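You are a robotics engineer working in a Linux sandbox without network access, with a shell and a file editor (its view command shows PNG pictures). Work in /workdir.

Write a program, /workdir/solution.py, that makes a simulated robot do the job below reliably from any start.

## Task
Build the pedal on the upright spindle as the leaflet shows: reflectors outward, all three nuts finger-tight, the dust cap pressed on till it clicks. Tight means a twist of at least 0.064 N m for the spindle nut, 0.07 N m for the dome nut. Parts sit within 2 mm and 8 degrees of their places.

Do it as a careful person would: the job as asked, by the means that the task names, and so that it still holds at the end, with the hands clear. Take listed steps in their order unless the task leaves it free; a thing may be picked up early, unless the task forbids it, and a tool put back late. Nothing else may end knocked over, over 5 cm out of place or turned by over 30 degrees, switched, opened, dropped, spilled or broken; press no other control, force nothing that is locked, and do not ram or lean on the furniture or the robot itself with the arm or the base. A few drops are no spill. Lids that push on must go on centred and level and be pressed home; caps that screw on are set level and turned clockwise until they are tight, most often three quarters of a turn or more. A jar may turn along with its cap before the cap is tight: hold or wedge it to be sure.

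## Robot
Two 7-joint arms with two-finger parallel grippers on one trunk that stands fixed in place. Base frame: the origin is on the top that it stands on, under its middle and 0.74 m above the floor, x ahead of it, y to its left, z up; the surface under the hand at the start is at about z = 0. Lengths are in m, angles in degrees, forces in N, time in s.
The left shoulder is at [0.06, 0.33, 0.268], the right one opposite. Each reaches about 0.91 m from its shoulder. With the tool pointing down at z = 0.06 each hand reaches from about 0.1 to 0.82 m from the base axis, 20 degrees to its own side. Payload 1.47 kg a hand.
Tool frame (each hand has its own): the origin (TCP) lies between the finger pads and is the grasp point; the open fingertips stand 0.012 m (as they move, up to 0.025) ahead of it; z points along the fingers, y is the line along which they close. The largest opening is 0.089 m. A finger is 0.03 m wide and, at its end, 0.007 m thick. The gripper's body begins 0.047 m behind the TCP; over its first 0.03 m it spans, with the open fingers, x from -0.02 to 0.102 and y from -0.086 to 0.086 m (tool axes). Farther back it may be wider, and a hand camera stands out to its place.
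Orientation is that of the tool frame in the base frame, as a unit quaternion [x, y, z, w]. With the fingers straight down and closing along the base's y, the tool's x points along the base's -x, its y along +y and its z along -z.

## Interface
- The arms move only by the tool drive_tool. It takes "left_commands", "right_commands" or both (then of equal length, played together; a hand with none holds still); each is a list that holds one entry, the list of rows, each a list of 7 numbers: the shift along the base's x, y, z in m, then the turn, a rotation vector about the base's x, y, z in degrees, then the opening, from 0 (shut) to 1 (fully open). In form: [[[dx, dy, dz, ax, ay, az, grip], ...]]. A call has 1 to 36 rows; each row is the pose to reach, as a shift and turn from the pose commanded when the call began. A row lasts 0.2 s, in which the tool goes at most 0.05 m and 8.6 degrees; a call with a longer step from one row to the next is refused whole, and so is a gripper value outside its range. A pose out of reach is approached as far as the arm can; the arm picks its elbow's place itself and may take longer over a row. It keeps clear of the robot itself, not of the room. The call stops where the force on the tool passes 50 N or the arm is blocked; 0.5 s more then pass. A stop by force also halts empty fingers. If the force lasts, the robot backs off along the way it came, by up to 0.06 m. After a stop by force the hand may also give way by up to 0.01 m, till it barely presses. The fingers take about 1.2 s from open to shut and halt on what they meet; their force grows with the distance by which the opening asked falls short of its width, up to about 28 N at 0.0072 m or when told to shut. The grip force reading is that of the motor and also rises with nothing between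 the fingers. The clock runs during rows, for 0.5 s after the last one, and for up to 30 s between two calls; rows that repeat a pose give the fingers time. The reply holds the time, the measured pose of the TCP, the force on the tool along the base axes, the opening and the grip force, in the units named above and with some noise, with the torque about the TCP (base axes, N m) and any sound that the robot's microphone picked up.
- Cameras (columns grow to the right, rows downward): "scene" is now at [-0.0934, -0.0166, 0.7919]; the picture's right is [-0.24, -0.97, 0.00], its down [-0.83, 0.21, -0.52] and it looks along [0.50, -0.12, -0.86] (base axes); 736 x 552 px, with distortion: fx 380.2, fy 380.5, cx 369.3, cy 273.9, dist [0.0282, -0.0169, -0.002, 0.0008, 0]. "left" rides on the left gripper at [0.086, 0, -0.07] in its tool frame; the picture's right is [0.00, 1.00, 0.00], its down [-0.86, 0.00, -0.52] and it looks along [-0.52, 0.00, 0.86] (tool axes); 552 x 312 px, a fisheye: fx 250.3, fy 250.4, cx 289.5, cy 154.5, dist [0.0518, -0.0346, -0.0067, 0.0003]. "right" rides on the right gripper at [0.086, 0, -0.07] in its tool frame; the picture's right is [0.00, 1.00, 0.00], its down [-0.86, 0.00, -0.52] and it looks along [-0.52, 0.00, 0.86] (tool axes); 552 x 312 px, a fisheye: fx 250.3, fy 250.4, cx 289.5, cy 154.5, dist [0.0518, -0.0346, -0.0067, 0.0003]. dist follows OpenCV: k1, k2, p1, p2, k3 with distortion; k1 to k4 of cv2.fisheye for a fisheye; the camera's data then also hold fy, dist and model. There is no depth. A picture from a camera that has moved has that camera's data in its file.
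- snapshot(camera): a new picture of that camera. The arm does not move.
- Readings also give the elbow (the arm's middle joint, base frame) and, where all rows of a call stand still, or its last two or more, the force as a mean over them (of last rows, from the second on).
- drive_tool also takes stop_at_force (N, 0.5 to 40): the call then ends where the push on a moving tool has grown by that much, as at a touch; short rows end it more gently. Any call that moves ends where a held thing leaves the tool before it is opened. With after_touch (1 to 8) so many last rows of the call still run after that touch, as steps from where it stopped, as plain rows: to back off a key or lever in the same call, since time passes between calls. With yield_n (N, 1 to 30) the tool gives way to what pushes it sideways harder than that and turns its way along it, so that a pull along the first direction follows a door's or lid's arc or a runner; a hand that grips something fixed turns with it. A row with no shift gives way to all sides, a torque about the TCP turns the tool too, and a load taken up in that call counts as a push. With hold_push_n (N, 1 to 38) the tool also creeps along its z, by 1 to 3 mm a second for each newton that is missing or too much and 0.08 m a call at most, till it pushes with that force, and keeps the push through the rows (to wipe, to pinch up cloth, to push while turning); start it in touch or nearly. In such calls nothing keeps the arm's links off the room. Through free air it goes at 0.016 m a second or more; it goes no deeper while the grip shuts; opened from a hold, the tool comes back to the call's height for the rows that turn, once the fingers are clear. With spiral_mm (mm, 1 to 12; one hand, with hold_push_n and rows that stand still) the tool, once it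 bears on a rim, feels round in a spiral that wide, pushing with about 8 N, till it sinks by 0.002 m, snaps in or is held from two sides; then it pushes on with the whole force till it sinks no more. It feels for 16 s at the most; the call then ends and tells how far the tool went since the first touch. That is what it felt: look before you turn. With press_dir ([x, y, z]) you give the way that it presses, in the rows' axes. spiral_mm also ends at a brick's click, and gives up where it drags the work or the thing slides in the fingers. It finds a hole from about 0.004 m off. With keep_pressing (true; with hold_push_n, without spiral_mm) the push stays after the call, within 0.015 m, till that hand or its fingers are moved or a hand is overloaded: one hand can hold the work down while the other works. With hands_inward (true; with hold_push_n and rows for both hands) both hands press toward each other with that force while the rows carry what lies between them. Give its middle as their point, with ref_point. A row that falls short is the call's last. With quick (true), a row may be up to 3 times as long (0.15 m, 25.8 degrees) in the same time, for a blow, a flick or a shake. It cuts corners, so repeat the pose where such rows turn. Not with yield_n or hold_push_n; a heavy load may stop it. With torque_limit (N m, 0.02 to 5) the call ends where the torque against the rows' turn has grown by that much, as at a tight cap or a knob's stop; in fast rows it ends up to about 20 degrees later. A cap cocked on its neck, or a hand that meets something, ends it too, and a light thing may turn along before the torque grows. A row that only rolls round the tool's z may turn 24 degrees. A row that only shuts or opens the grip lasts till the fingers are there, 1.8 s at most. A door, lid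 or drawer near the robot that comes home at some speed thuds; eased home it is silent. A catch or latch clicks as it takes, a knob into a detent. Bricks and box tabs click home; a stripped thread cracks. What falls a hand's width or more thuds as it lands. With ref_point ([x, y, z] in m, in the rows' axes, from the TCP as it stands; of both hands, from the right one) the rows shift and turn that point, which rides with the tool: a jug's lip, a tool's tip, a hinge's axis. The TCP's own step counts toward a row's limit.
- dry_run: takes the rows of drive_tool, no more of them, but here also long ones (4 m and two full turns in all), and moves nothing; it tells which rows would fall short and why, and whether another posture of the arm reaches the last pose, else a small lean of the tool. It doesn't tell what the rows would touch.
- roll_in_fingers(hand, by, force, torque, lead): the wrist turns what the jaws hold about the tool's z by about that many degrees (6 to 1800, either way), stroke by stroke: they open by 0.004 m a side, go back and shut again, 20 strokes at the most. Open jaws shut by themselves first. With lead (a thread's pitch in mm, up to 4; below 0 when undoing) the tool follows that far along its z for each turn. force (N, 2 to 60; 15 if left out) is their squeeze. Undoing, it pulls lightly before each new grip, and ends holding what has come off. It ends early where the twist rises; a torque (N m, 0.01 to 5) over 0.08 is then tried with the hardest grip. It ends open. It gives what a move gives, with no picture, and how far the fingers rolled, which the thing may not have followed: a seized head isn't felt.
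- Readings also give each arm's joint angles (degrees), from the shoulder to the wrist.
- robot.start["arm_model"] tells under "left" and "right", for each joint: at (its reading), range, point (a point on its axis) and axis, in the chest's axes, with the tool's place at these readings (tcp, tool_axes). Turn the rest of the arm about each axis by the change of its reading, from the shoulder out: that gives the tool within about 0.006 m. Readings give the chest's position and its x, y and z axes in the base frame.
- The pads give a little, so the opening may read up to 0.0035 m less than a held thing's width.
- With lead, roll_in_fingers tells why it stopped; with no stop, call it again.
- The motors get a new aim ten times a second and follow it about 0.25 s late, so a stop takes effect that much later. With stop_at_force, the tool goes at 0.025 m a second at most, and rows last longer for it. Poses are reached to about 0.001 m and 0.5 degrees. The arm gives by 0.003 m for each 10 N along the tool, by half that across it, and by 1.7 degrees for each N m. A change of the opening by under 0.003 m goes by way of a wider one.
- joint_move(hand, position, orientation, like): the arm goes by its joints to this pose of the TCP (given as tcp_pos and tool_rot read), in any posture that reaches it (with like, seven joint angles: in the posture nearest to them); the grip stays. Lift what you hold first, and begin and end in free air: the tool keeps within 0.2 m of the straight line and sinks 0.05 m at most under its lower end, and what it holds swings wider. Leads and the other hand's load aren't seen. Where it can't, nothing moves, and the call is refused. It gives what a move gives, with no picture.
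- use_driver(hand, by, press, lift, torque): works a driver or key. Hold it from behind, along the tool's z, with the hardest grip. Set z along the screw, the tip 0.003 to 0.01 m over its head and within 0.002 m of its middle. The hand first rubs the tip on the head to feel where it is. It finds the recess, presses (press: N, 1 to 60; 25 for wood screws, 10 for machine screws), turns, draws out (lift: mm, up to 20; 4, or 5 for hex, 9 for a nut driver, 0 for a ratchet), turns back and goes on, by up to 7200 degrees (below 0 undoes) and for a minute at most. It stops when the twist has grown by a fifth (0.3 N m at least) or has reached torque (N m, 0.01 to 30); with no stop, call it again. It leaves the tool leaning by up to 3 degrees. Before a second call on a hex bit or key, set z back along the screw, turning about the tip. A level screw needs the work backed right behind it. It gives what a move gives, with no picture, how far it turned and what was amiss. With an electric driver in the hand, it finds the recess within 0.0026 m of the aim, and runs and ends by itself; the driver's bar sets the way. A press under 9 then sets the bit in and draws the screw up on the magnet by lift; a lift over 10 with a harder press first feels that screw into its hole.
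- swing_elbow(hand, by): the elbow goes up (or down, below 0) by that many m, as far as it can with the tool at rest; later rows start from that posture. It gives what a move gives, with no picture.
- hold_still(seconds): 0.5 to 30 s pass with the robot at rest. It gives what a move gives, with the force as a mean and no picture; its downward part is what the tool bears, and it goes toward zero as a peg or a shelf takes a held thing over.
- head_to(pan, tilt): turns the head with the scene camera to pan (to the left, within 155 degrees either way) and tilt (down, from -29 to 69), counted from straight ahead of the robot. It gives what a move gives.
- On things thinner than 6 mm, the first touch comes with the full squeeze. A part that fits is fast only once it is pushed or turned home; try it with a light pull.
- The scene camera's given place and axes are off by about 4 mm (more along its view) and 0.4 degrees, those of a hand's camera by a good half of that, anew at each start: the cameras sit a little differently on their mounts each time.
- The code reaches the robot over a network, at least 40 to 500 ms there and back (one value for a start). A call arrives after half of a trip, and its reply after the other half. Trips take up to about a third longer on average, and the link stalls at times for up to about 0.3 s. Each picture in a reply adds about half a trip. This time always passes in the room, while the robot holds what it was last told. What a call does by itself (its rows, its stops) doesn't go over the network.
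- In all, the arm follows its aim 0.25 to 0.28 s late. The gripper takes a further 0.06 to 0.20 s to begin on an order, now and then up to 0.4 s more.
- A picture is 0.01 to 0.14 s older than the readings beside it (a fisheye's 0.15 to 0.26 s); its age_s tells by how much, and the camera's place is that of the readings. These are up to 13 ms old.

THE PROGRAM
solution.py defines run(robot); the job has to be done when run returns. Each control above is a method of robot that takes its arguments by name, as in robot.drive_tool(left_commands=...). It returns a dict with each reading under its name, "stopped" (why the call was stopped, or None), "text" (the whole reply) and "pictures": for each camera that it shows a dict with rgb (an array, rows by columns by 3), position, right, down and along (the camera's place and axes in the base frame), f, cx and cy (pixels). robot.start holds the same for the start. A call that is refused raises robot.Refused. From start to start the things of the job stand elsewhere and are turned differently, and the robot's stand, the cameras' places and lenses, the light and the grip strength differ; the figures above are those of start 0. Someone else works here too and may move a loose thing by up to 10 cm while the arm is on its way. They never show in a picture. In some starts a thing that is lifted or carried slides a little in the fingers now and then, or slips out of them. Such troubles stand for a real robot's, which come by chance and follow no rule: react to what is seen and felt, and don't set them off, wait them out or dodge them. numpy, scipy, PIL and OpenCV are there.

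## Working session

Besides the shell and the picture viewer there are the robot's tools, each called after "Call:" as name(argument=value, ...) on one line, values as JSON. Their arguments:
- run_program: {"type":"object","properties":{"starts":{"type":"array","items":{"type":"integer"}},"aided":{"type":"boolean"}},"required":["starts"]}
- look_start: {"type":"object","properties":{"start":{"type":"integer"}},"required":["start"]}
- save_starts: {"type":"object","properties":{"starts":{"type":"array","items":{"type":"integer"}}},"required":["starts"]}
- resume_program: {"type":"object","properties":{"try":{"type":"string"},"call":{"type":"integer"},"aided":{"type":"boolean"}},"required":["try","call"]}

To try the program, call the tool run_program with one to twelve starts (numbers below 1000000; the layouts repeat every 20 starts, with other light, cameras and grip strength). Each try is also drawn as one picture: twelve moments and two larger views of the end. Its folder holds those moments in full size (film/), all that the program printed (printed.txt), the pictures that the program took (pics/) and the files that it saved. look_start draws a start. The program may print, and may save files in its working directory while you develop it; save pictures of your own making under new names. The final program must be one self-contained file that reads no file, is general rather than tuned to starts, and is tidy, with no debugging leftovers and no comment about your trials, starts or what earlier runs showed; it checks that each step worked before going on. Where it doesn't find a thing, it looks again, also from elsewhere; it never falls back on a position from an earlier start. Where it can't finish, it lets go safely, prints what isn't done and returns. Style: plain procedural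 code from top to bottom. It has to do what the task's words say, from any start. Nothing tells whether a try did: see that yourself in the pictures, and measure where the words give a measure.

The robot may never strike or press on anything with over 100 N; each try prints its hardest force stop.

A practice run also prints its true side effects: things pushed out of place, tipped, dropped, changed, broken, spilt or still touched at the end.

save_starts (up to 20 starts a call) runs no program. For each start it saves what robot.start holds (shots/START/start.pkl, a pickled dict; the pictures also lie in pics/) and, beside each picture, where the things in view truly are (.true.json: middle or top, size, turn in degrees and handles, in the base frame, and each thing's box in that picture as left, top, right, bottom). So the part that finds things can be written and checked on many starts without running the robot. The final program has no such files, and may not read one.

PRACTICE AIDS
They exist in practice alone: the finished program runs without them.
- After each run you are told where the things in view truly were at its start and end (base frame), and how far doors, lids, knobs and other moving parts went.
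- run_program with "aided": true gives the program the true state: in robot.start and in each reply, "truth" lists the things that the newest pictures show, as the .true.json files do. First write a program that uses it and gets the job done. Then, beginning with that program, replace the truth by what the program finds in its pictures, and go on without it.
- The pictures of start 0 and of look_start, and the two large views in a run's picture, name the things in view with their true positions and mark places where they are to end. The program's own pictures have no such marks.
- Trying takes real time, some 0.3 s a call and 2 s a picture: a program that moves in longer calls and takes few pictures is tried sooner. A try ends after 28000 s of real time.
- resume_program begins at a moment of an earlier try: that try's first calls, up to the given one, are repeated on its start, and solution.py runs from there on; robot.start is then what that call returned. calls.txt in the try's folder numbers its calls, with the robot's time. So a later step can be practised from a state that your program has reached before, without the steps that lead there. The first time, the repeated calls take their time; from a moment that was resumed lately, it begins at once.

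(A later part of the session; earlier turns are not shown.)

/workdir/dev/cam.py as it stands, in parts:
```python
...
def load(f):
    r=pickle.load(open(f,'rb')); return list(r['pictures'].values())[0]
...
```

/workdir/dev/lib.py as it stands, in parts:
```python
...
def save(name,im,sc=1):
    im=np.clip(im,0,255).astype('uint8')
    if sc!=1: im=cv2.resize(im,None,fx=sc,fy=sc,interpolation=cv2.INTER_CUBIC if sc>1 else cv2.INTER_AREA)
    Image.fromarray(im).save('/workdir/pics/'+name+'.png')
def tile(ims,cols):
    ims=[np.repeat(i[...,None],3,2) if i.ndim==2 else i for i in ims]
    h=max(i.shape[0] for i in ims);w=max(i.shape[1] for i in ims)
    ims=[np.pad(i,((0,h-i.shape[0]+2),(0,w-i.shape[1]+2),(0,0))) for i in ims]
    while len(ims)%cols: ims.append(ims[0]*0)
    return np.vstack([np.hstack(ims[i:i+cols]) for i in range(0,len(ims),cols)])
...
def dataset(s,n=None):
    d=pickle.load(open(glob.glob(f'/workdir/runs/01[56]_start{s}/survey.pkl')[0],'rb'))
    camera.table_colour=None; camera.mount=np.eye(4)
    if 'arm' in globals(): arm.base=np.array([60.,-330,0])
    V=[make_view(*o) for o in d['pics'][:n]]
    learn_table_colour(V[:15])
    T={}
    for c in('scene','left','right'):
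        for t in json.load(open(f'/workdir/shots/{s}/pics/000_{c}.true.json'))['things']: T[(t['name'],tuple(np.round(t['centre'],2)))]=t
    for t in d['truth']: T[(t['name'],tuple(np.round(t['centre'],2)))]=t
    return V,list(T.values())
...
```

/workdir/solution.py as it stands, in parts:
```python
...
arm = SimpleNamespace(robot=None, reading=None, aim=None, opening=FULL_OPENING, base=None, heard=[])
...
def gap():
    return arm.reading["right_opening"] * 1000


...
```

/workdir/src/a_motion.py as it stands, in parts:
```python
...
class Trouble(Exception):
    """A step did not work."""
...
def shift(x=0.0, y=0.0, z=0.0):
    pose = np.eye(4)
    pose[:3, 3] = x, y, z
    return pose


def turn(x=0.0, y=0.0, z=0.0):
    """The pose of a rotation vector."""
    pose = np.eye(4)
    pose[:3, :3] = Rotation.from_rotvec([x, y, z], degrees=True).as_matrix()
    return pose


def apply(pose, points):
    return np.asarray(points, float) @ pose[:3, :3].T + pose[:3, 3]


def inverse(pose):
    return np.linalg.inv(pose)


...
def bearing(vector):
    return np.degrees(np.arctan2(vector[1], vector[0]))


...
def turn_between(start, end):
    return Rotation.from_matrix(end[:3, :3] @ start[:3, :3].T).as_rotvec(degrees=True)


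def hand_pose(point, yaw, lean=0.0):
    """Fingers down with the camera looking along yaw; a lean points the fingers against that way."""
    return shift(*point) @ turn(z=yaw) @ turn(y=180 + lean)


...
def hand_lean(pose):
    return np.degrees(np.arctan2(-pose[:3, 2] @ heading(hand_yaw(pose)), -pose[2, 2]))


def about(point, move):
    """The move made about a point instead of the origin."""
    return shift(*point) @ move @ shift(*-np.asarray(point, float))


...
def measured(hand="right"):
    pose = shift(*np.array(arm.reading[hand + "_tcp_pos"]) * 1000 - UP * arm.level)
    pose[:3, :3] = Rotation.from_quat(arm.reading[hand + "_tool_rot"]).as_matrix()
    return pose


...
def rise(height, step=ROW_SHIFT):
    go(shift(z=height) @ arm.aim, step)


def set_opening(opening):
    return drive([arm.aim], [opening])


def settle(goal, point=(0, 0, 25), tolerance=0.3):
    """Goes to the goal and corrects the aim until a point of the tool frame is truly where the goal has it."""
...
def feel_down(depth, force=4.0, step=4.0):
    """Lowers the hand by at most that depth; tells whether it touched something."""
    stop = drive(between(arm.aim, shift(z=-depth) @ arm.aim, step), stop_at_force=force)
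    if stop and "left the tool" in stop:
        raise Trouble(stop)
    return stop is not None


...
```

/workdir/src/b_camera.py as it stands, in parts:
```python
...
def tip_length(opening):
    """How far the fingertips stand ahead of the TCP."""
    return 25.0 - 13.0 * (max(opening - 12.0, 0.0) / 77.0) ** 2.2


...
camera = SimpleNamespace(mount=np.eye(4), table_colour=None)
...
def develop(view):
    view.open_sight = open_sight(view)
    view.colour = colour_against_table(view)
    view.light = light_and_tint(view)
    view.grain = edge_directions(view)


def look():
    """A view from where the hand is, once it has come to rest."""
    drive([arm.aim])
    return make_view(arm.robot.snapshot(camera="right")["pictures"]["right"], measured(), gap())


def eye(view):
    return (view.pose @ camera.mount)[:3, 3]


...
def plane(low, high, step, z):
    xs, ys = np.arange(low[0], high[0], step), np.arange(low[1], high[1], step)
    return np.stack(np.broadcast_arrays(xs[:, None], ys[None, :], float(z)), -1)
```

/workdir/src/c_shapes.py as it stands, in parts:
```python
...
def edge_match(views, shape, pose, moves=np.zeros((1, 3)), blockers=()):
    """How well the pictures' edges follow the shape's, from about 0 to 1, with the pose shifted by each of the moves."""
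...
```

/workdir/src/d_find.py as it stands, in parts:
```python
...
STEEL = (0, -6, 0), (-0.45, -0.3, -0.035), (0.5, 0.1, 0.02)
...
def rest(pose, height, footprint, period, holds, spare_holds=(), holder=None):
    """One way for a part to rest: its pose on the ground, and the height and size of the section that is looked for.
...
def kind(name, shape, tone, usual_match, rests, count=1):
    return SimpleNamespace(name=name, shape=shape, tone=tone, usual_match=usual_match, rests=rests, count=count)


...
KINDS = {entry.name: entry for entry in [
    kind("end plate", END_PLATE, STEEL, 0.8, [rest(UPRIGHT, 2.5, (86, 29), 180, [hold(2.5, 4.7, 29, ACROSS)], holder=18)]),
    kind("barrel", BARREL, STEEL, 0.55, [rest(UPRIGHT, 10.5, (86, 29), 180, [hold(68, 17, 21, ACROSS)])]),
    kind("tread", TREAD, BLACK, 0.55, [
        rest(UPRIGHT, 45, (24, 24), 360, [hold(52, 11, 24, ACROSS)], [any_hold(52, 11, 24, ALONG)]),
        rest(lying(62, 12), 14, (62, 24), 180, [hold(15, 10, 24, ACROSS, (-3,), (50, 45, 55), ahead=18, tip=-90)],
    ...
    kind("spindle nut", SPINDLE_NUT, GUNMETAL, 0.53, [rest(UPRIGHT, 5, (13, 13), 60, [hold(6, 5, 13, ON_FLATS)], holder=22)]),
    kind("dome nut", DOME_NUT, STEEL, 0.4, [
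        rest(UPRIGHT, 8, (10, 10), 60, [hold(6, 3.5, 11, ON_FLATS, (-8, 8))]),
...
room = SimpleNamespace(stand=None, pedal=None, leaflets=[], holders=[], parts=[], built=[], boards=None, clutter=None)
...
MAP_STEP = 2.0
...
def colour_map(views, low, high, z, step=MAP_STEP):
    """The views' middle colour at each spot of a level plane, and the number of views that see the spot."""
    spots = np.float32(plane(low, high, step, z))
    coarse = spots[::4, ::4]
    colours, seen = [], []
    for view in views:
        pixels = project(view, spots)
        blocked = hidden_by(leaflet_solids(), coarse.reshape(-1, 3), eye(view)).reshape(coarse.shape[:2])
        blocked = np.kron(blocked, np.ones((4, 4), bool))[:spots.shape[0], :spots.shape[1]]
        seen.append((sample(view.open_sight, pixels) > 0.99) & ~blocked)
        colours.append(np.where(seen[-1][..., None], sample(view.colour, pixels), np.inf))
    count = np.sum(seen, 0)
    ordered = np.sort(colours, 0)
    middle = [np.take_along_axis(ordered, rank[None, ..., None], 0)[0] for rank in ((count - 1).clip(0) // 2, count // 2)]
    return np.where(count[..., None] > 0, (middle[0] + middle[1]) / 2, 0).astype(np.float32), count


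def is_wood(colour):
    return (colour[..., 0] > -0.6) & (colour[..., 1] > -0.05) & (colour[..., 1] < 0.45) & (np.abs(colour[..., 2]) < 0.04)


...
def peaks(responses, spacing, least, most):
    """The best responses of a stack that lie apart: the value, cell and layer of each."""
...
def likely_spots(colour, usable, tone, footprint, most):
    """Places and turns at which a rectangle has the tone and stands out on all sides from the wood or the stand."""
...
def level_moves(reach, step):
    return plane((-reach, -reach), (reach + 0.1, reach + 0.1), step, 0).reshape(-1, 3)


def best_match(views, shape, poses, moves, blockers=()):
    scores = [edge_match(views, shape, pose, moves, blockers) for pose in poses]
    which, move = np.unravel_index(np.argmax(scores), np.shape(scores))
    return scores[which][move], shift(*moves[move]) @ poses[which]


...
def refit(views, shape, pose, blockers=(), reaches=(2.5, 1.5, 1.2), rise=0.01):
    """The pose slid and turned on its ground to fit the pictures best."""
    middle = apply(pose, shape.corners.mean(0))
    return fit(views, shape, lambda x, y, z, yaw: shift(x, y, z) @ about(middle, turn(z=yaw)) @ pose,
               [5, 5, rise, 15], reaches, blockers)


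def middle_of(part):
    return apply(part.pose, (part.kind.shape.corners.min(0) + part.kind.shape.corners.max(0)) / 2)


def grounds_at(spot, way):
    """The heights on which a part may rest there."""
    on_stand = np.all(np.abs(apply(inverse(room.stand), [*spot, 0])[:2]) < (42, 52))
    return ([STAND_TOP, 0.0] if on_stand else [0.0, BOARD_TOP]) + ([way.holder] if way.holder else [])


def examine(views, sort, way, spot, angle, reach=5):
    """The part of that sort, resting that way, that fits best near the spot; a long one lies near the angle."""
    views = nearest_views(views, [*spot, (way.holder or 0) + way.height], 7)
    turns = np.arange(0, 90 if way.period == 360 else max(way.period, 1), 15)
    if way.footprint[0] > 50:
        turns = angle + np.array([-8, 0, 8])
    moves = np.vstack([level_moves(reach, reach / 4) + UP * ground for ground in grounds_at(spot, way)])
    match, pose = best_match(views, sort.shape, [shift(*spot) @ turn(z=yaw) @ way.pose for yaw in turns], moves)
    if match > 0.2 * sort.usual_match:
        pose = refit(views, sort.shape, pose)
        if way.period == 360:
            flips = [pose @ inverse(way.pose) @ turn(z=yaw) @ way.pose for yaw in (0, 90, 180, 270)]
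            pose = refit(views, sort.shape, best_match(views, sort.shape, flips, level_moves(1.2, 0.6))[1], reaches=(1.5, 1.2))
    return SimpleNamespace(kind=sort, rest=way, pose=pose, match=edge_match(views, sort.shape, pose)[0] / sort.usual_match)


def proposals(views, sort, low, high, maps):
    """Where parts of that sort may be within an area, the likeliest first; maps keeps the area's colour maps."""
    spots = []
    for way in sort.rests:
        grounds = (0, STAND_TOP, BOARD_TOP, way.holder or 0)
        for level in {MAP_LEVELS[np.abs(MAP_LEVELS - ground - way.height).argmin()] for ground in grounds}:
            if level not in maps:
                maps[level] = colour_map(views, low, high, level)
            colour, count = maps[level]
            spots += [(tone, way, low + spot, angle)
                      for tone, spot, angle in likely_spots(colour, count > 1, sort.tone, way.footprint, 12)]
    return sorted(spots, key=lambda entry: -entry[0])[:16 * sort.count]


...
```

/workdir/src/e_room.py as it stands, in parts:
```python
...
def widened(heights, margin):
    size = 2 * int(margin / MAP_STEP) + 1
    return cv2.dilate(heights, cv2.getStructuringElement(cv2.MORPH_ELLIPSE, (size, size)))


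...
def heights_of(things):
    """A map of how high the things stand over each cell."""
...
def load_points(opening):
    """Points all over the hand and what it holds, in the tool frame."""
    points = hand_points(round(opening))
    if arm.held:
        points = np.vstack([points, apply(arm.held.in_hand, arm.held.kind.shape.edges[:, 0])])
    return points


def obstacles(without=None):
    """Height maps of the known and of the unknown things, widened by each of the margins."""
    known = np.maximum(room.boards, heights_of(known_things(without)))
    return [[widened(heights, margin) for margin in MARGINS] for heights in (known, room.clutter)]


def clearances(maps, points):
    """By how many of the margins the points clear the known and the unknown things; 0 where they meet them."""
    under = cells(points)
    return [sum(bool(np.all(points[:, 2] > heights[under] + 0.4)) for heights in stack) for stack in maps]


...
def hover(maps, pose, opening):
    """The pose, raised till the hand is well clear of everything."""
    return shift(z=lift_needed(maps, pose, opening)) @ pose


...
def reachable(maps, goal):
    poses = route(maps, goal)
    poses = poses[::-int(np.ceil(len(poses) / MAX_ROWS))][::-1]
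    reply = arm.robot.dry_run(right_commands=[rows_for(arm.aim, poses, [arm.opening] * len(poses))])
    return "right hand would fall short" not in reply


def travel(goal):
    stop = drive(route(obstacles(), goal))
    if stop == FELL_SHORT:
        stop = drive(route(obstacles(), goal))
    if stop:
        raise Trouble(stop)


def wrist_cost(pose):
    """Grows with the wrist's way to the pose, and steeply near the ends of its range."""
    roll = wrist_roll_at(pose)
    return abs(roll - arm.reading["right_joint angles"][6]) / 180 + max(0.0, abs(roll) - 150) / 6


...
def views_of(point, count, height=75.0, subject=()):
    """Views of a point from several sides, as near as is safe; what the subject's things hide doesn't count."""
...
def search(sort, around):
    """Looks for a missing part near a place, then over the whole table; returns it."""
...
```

```bash
cd /workdir/dev; cat > t16.py <<'E'
exec(open('/workdir/dev/lib.py').read())
np.set_printoptions(linewidth=200,suppress=True)
s=5
V,T=dataset(s); camera.mount,room.stand,room.leaflets=pickle.load(open(f'/workdir/data/cal{s}.pkl','rb')); room.pedal=room.stand
for v in V: develop(v)
maps=pickle.load(open(f'/workdir/data/maps{s}.pkl','rb')); m2={}
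for m in (maps,m2): print([(round(float(t),2),w.height,p.tolist()) for t,w,p,a in proposals(V,KINDS['tread'],SEARCH_LOW,SEARCH_HIGH,m)[:8]])
print(m2.keys(),[(np.abs(maps[k][0]-m2[k][0]).mean(),np.abs(maps[k][1]-m2[k][1]).mean()) for k in m2])
E
python3 t16.py | head -30; grep -n "def ground\|def rest\|def level_moves\|def hold\|def cells\|def rise\|def press" ../src/*.py
```

```text
[(0.92, 14, [160.0, -418.0]), (0.91, 14, [162.0, -412.0]), (0.87, 14, [162.0, -412.0]), (0.86, 45, [162.0, -410.0]), (0.81, 45, [308.0, -288.0]), (0.8, 14, [166.0, -400.0]), (0.78, 14, [74.0, -610.0]), (0.67, 14, [164.0, -394.0])]
[(0.96, 14, [158.0, -418.0]), (0.92, 14, [162.0, -408.0]), (0.89, 14, [160.0, -416.0]), (0.74, 14, [308.0, -294.0]), (0.74, 14, [24.0, -208.0]), (0.72, 14, [74.0, -606.0]), (0.72, 14, [166.0, -398.0]), (0.68, 14, [34.0, -206.0])]
dict_keys([np.int64(50), np.int64(9), np.int64(26), np.int64(19)]) [(np.float32(0.034613285), np.float64(0.0)), (np.float32(0.024541622), np.float64(0.0)), (np.float32(0.027555156), np.float64(0.0)), (np.float32(0.026212659), np.float64(0.0))]
../src/a_motion.py:148:def rise(height, step=ROW_SHIFT):
../src/a_motion.py:175:def press(force, rows=5, **options):
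../src/d_find.py:15:def hold(height, depth, width, yaws, offsets=(0,), leans=(0,), ahead=0.0, tip=0.0):
../src/d_find.py:26:def rest(pose, height, footprint, period, holds, spare_holds=(), holder=None):
../src/d_find.py:161:def level_moves(reach, step):
../src/d_find.py:240:def grounds_at(spot, way):
../src/e_room.py:10:def cells(points):
```

```bash
cd /workdir/dev; sed -i 's/    learn_table_colour(V\[:15\])/    learn_table_colour(V[:15])\n    for v in V[15:]: develop(v)/' lib.py; cat > t16.py <<'E'
exec(open('/workdir/dev/lib.py').read())
np.set_printoptions(linewidth=220,suppress=True,precision=2)
for s in range(0,20,2):
    V,T=dataset(s); camera.mount,room.stand,room.leaflets=pickle.load(open(f'/workdir/data/cal{s}.pkl','rb')); room.pedal=room.stand
    o=[]
    for t in T:
        if t['name'] in('rubber tread','dust cap'):
            c=np.array(t['centre'])*1000; o.append(colour_map(V,c[:2]-3,c[:2]+3,c[2])[0].mean((0,1)))
    c=room.stand[:3,3]+[0,32,0]; o.append(colour_map(V,c[:2]-3,c[:2]+3,6)[0].mean((0,1)))
    print(s,camera.table_colour,*o)
E
python3 t16.py | head -30
```

```text
0 [4.97 0.28 0.03] [-1.04 -0.12 -0.  ] [-1.12 -0.14 -0.  ] [-0.4  -0.2  -0.01] [-0.45 -0.53 -0.03]
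2 [4.98 0.35 0.03] [-1.21 -0.1  -0.01] [-1.   -0.15 -0.01] [-0.49 -0.19 -0.01] [-0.45 -0.5  -0.03]
4 [5.04 0.26 0.02] [-1.01 -0.13 -0.  ] [-1.15 -0.13 -0.01] [-0.47 -0.19 -0.01] [-0.47 -0.49 -0.03]
6 [5.07 0.18 0.03] [-1.16 -0.13 -0.01] [-0.63 -0.18 -0.  ] [-0.38 -0.17 -0.  ] [-0.42 -0.52 -0.02]
8 [5.03 0.27 0.03] [-1.04 -0.17 -0.01] [-0.75 -0.18 -0.01] [-0.42 -0.19 -0.01] [-0.43 -0.51 -0.03]
10 [4.99 0.31 0.02] [-0.93 -0.15 -0.  ] [-1.13 -0.12 -0.01] [-0.34 -0.18 -0.01] [-0.44 -0.5  -0.03]
12 [4.98 0.25 0.04] [-1.14 -0.11 -0.  ] [-1.12 -0.11 -0.01] [-0.49 -0.19 -0.01] [-0.46 -0.51 -0.03]
14 [5.08 0.23 0.03] [-1.12 -0.1  -0.  ] [-1.13 -0.1  -0.  ] [-0.66 -0.16 -0.  ] [-0.41 -0.48 -0.03]
16 [5.1  0.22 0.04] [-1.12 -0.13 -0.01] [-1.08 -0.12 -0.  ] [-0.4  -0.17 -0.01] [-0.5  -0.46 -0.03]
18 [5.1  0.26 0.03] [-1.08 -0.14 -0.01] [-1.01 -0.13 -0.  ] [-0.57 -0.18 -0.01] [-0.47 -0.5  -0.03]
```

```bash
cd /workdir/dev; cat > t16.py <<'E'
exec(open('/workdir/dev/lib.py').read())
np.set_printoptions(linewidth=220,suppress=True,precision=2)
ims=[]
for s,c in ((5,(162,-409)),(5,(308,-290)),(18,(265,-140)),(9,(272,-634))):
    V,T=dataset(s); camera.mount,room.stand,room.leaflets=pickle.load(open(f'/workdir/data/cal{s}.pkl','rb')); room.pedal=room.stand
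    for v in V: develop(v)
    c=np.array(c)
    for z in (26,38,50,62):
        m,n=colour_map(V,c-50,c+50,z)
        im=np.stack([128+m[...,0]*100+m[...,1]*200,128+m[...,0]*100+m[...,2]*600,128+m[...,0]*100-m[...,1]*200],-1).clip(0,255)*(n>1)[...,None]
        ims.append(cv2.resize(im,None,fx=3,fy=3,interpolation=0)); print(s,z,m[25,25],n[25,25],[(round(float(a),2),b-50) for a,b,_ in likely_spots(m,n>1,BLACK,(24,24),2)])
save('m',tile(ims,8))
E
python3 t16.py | head -30
```

```text
5 26 [-1.13 -0.12 -0.  ] 14 [(0.73, array([ 6., 14.])), (0.43, array([-8., -8.]))]
5 38 [-1.1  -0.13 -0.  ] 13 [(0.64, array([ 8., 14.])), (0.41, array([-4., -4.]))]
5 50 [-1.01 -0.16 -0.  ] 13 [(0.62, array([ 6., 14.])), (0.33, array([-2., -4.]))]
5 62 [-1.05 -0.19  0.01] 13 [(0.7, array([ 4., 10.])), (0.37, array([-2., 46.]))]
5 26 [-1.23 -0.11 -0.01] 19 [(0.68, array([0., 6.])), (0.47, array([  0., -12.]))]
5 38 [-1.21 -0.1  -0.01] 19 [(0.63, array([ 2., 10.])), (0.55, array([  2., -10.]))]
5 50 [-1.17 -0.12 -0.01] 19 [(0.64, array([ 0., 14.])), (0.51, array([ 2., -4.]))]
5 62 [-0.63 -0.17 -0.  ] 19 [(0.82, array([ 0., 14.])), (0.39, array([  2., -12.]))]
18 26 [-1.14 -0.14 -0.01] 19 [(0.65, array([2., 2.])), (0.56, array([36., 10.]))]
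18 38 [-1.09 -0.14 -0.  ] 19 [(0.41, array([-2.,  2.])), (0.34, array([38., 10.]))]
18 50 [-0.86 -0.16 -0.01] 19 [(0.42, array([-2., -2.])), (0.11, array([-28., -50.]))]
18 62 [-0.65 -0.17 -0.  ] 19 [(0.32, array([2., 0.])), (0.17, array([-50.,  -2.]))]
9 26 [-1.23 -0.11 -0.01] 13 [(0.75, array([ 4., 16.])), (0.64, array([ -4., -24.]))]
9 38 [-1.19 -0.1  -0.  ] 12 [(0.75, array([ 6., 24.])), (0.65, array([2., 6.]))]
9 50 [-1.07 -0.15 -0.01] 13 [(0.72, array([ 2., 12.])), (0.64, array([ 6., 30.]))]
9 62 [-0.86 -0.16  0.  ] 11 [(0.8, array([ 4., 24.])), (0.51, array([4., 6.]))]
```

View /workdir/pics/m.png

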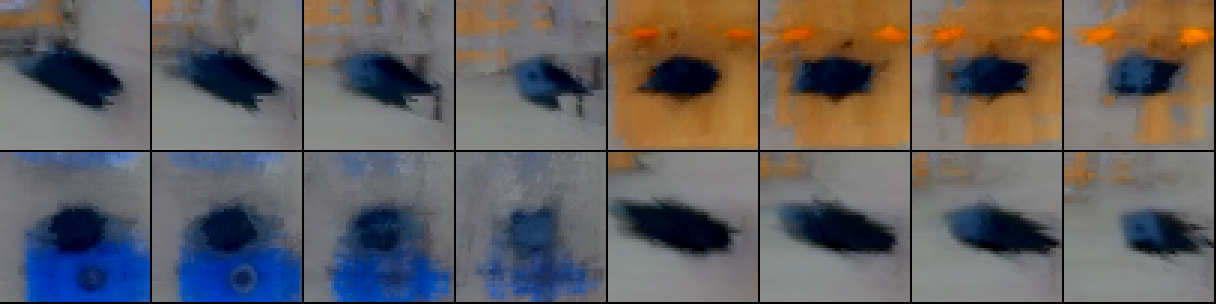

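```bash
cd /workdir; python3 - <<'E'
s=open('src/d_find.py').read()
s=s.replace('''    """The views' middle colour at each spot of a level plane, and the number of views that see the spot."""''',
'''    """The colour that the views agree on at each spot of a level plane, and the number of views that see the spot.

    The tints are the middle ones; the lightness is one of the lightest, so that tall dark things don't smear.
    """''')
a=s.index("    ordered = np.sort(colours, 0)"); b=s.index("def is_wood")
s=s[:a]+'''    ranks = np.round((count[..., None] - 1).clip(0) * [0.85, 0.5, 0.5]).astype(int)
    agreed = np.take_along_axis(np.sort(colours, 0), ranks[None], 0)[0]
    return np.where(count[..., None] > 0, agreed, 0).astype(np.float32), count


'''+s[b:]
a=s.index("    moves = np.vstack([level_moves(reach, reach / 4)"); b=s.index("def proposals")
s=s[:a]+'''    rough = [best_match(views, sort.shape, [shift(*spot, ground) @ turn(z=yaw) @ way.pose for yaw in turns],
                        level_moves(reach, reach / 4)) for ground in grounds_at(spot, way)]
    least = max(0.2 * sort.usual_match, 0.6 * max(match for match, _ in rough))
    poses = [refit(views, sort.shape, pose) for match, pose in rough if match > least] or [rough[0][1]]
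    match, pose = best_match(views, sort.shape, poses, np.zeros((1, 3)))
    if way.period == 360 and match > least:
        flips = [pose @ inverse(way.pose) @ turn(z=yaw) @ way.pose for yaw in (0, 90, 180, 270)]
        pose = refit(views, sort.shape, best_match(views, sort.shape, flips, level_moves(1.2, 0.6))[1], reaches=(1.5, 1.2))
    return SimpleNamespace(kind=sort, rest=way, pose=pose, match=edge_match(views, sort.shape, pose)[0] / sort.usual_match)


'''+s[b:]
s=s.replace('DOME_NUT, STEEL, 0.4,','DOME_NUT, STEEL, 0.32,')
open('src/d_find.py','w').write(s)
E
cd dev; export OMP_NUM_THREADS=1 OPENBLAS_NUM_THREADS=1; (python3 t15.py 0 2 4 6 8 10 12 14 16 18 > /tmp/o0 2>&1 & python3 t15.py 1 3 5 7 9 11 13 15 17 19 > /tmp/o1 2>&1; wait) > /dev/null 2>&1 &
cd /workdir; cat > src/f_hand.py <<'E'


# ---------------------------------------------------------------- picking up and putting down

FINGER_ROOM = 9.0


def grips_for(part, holds):
    """Pairs of hold and hand pose, raised where the fingertips would meet the ground."""
    ground = part.pose @ inverse(part.rest.pose)
    floor = min(ground[2, 3], BOARD_TOP)
    for way in holds:
        tip = tip_length(way.width)
        for yaw, lean, offset in product(way.yaws, way.leans, way.offsets):
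            pose = ground @ turn(z=yaw) @ hand_pose([way.ahead, 0, way.height], 0, lean) @ shift(-offset, 0, way.depth - tip)
            short = max(0.0, floor + 0.8 - apply(pose, [(-16, 0, tip), (16, 0, tip)])[:, 2].min())
            if short < way.depth - 0.7:
                yield SimpleNamespace(pose=shift(z=short) @ pose, width=way.width, tip=way.tip, on_ground=short > 0,
                                      point=np.array([offset, 0, tip - way.depth]),
                                      cost=abs(lean - way.leans[0]) / 15 + abs(offset - way.offsets[0]) / 30)


def safest(maps, options, opening, least):
    """Of the options, each with a pose and a cost, the best one that is clear of things and within reach."""
    ranked = []
    for option in options:
        known, unknown = clearances(maps, apply(option.pose, load_points(opening(option))))
        if known >= least and unknown >= least - 1:
            ranked.append((option.cost + wrist_cost(option.pose) - known - 0.7 * unknown, len(ranked), option))
    refused = []
    for _, _, option in sorted(ranked):
        if len(refused) < 12 and not any(is_alike(option.pose, pose) for pose in refused):
            if reachable(obstacles(), option.pose):
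                return option
            refused.append(option.pose)
    return None


def is_alike(pose, other):
    return np.linalg.norm(pose[:3, 3] - other[:3, 3]) < 16 and np.linalg.norm(turn_between(pose, other)) < 10


def best_grip(part, holds, least, failed):
    options = [grip for grip in grips_for(part, holds) if not any(is_alike(grip.pose, pose) for pose in failed)]
    return safest(obstacles(without=part), options, lambda grip: grip.width + FINGER_ROOM, least)


def forget(part):
    room.parts = [other for other in room.parts if other is not part]


def look_closely(part):
    """Measures how the part rests from near views; returns the views, or None if it isn't there any more."""
    middle = middle_of(part)
    top = apply(part.pose, part.kind.shape.corners)[:, 2].max()
    views = views_of(np.array([*middle[:2], top - 1]), 3, 60)
    angle = bearing((part.pose @ inverse(part.rest.pose))[:3, 0])
    best = max((examine(views, part.kind, way, middle[:2], angle, 4) for way in part.kind.rests), key=lambda seen: seen.match)
    if best.match < 0.55:
        return None
    part.rest, part.pose, part.match = best.rest, best.pose, best.match
    room.clutter = np.where(widened(heights_of([(part.kind.shape, part.pose)]), 6) > 0, np.float32(0), room.clutter)
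    return views


def pick(part, grip, views):
    """Takes the part and lifts it clear."""
    set_opening(grip.width + FINGER_ROOM)
    travel(hover(obstacles(), grip.pose, arm.opening))
    view = look()
    seen = refit(views + [view], part.kind.shape, part.pose, reaches=(1.5, 1.2))
    if edge_match([view], part.kind.shape, seen)[0] < 0.25 * part.kind.usual_match:
        raise Trouble(f"the {part.kind.name} is not where it was")
    goal, part.pose = (seen @ inverse(part.pose) if part.rest.period else shift(*(seen - part.pose)[:3, 3])) @ grip.pose, seen
    settle(shift(z=arm.aim[2, 3] - goal[2, 3]) @ goal, grip.point, 0.5)
    if feel_down(measured()[2, 3] - goal[2, 3] - 2.5, 5, 5):
        rise(40)
        raise Trouble(f"a finger met something beside the {part.kind.name}")
    settle(shift(z=1.5 * grip.on_ground) @ goal, grip.point, 0.4)
    if grip.on_ground and feel_down(5, 2, 0.5):
        rise(0.5)
    empty = set_opening(0)
    if empty or not -4 < gap() - grip.width < 2.5:
        set_opening(grip.width + FINGER_ROOM)
        rise(40)
        raise Trouble(f"the fingers missed the {part.kind.name}")
    drift = inverse(measured()) @ goal
    along, _, down = apply(drift, grip.point) - grip.point
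    pitch = turn_between(np.eye(4), drift)[1]
    part.in_hand = shift(along, 0, down) @ about(grip.point, turn(y=pitch)) @ inverse(goal) @ part.pose
    part.grip, part.gap, arm.held = grip, gap(), part
    forget(part)
    rise(12, 4)
    go(hover(obstacles(), arm.aim, gap()))


def let_go():
    """Opens the fingers a little; returns the part that they held."""
    part, arm.held = arm.held, None
    part.pose = measured() @ part.in_hand
    set_opening(part.grip.width + FINGER_ROOM)
    return part


def free_spots(maps):
    """Spots of bare table with much room round them, well within reach and away from the spindle."""
    room_round = ndimage.distance_transform_edt(np.maximum(maps[0][0], maps[1][0]) < 1) * MAP_STEP
    spots = plane(MAP_LOW, MAP_HIGH, MAP_STEP, 0)
    reach = np.linalg.norm(spots - arm.base, axis=-1)
    fair = ((reach > 190) & (reach < 520) & (spots[..., 0] > 130) & (spots[..., 0] < 480) & (spots[..., 1] > -560)
            & (spots[..., 1] < 90) & (np.linalg.norm(spots - room.stand[:3, 3], axis=-1) > 100))
    return [(size, spots[tuple(cell)]) for size, cell, _ in peaks([np.minimum(room_round, 90) * fair], 20, 12, 6)]


def put_down(tip=0.0):
    """Sets the held part on a free spot, with the hand's lean changed by tip; returns the spot."""
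    maps = obstacles()
    lean = hand_lean(arm.held.grip.pose) + tip
    middle = apply(arm.held.in_hand, arm.held.kind.shape.corners.mean(0))
    options = []
    for (size, spot), yaw in product(free_spots(maps), range(0, 360, 30)):
        pose = hand_pose([0, 0, 0], yaw, lean)
        lowest = apply(pose, load_points(gap()))[:, 2].min()
        pose[:3, 3] = *(spot - apply(pose, middle))[:2], 4 - lowest
        options.append(SimpleNamespace(pose=pose, spot=spot, cost=-size / 20))
    place = safest(maps, options, lambda option: gap() + FINGER_ROOM, 1)
    if place is None:
        raise Trouble("there is no free spot on the table")
    travel(hover(maps, place.pose, gap()))
    go(shift(z=6) @ place.pose, stop_at_force=5)
    feel_down(16, 2.5, 1.5)
    rise(0.4)
    part = let_go()
    room.parts.append(part)
    go(hover(obstacles(), arm.aim, arm.opening), 15)
    forget(part)
    return place.spot


def handle(sort, wanted, part=None):
    """Brings a part of that sort upright into the hand if it is wanted, or else onto a free spot."""
    around, failed = None, []
    for _ in range(9):
        if part is None:
            part = next((other for other in room.parts if other.kind is sort and wanted), None) or search(sort, around)
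        views, around = look_closely(part), middle_of(part)
        if views:
            upright = part.rest is sort.rests[0]
            main = part.rest.holds if wanted or not upright else []
            grip = final = best_grip(part, main, 2, failed)
            grip = grip or best_grip(part, part.rest.spare_holds, 2, failed)
            if grip is None:
                grip = final = best_grip(part, main, 1, failed)
                grip = grip or best_grip(part, part.rest.spare_holds, 1, failed)
            if grip is None:
                raise Trouble(f"the hand can't get at the {sort.name}")
            try:
                pick(part, grip, views)
            except Trouble as why:
                print(f"Trying again: {why}.")
                failed += [grip.pose] if "met something" in str(why) else []
                arm.held = None
                continue
            if wanted and upright and final:
                return part
            around = put_down(grip.tip)
        forget(part)
        part = search(sort, around)
        if views and not wanted:
            return part
    raise Trouble(f"the {sort.name} could not be picked up")


def fetch(name):
    return handle(KINDS[name], True)


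def clear_round_spindle():
    """Moves away the parts that the pedal or the hand at work on it would meet."""
    for part in list(room.parts):
        corners = apply(part.pose, part.kind.shape.corners) - room.stand[:3, 3]
        near = np.hypot(corners[:, 0], corners[:, 1]).min() < (62 if corners[:, 2].max() > 30 else 52)
        if near and not any(owner is part for _, _, owner in room.holders):
            handle(part.kind, False, part)
E
sleep 420; cat /tmp/o0 /tmp/o1 | sort -n
```

```text
0 13  end 1.1 bar 1.1 tre 1.0 tre 1.0 dus 1.1 ref 1.1 ref 0.9 sma 1.1 lar 0.9 was 1.0 spi 1.0 y-29 dom 1.0 y-5 dom 0.7 y19 55 5
1 13  end 1.0 bar 1.2 tre 1.0 y-90 tre 1.1 dus 1.0 ref 1.0 ref 1.0 sma 1.1 lar 1.1 was 1.0 spi 1.0 y-29 dom 1.1 y-5 dom 0.9 40 5
2 13  end 1.0 bar 1.0 tre 1.2 tre 1.0 y89 dus 1.0 ref 1.0 ref 0.9 sma 1.1 lar 1.1 was 1.0 spi 1.0 y-28 dom 0.9 dom 1.0 31 5
3 13  end 1.1 bar 0.8 tre 1.1 tre 1.1 dus 1.0 ref 1.1 ref 1.0 sma 1.1 lar 1.1 was 1.1 spi 1.0 y28 dom 0.9 dom 0.8 L 44 5
4 13  end 1.0 bar 1.0 tre 1.0 tre 1.0 dus 1.1 ref 0.9 ref 0.9 sma 1.1 lar 1.0 was 1.0 spi 1.0 y-29 dom 0.7 L dom 0.8 L 39 5
5 13  end 1.1 bar 1.1 tre 1.2 tre 1.0 y89 dus 1.0 ref 1.0 ref 1.0 sma 1.1 lar 1.0 was 1.0 spi 1.0 y29 dom 0.9 dom 0.6 y-6 34 5
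6 13  end 1.1 bar 1.2 tre 1.2 L tre 1.1 y179 dus 1.1 ref 1.1 ref 1.0 sma 1.0 lar 1.0 was 1.0 spi 1.1 y29 dom 0.9 dom 0.9 L 33 5
7 13  end 1.1 bar 1.1 tre 1.1 tre 1.1 L dus 1.1 ref 1.1 ref 1.0 sma 1.0 lar 1.1 was 1.0 spi 1.1 y29 dom 1.0 dom 0.8 L 34 5
8 13  end 1.1 bar 1.1 tre 1.0 tre 1.0 L dus 1.0 ref 1.1 ref 1.1 sma 1.1 lar 0.9 was 1.0 spi 1.0 y28 dom 1.1 dom 1.0 34 6
9 13  end 1.0 bar 1.1 tre 1.1 tre 1.0 dus 1.0 ref 1.0 ref 1.1 sma 0.9 lar 1.0 was 1.1 spi 1.0 y26 dom 1.3 dom 1.2 47 6
10 13  end 1.1 bar 1.1 tre 1.1 tre 1.0 y-89 dus 1.1 ref 1.0 ref 1.0 sma 0.7 d12 lar 1.0 was 1.1 spi 1.0 y-29 dom 0.9 dom 0.8 L 39 6
11 13  end 1.0 bar 1.2 tre 1.3 L tre 1.1 dus 1.1 ref 1.0 ref 1.0 sma 1.1 lar 1.0 was 1.1 spi 1.0 y-29 dom 1.1 dom 0.7 L 43 6
12 13  end 1.1 bar 1.1 tre 1.2 tre 1.1 y90 dus 1.1 ref 1.0 ref 1.1 sma 1.1 lar 1.1 was 1.1 spi 1.0 y29 dom 0.9 dom 0.8 d3 L 44 5
13 13  end 1.1 bar 0.9 y-5 tre 1.1 tre 1.1 dus 1.1 ref 1.0 ref 1.0 sma 1.1 lar 1.0 was 1.0 spi 1.0 y29 dom 1.4 y-6 dom 0.8 41 6
14 13  end 1.1 bar 1.1 tre 1.1 tre 1.0 dus 1.0 ref 1.0 ref 1.0 sma 1.1 lar 0.9 was 0.9 spi 1.0 y28 dom 1.0 y13 dom 1.0 40 6
15 13  end 1.0 bar 1.1 tre 1.1 tre 0.6 d319 L dus 1.1 ref 1.0 ref 0.9 sma 1.0 lar 1.0 was 0.9 spi 1.0 y29 dom 0.7 L dom 0.5 d281 L 54 6
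```

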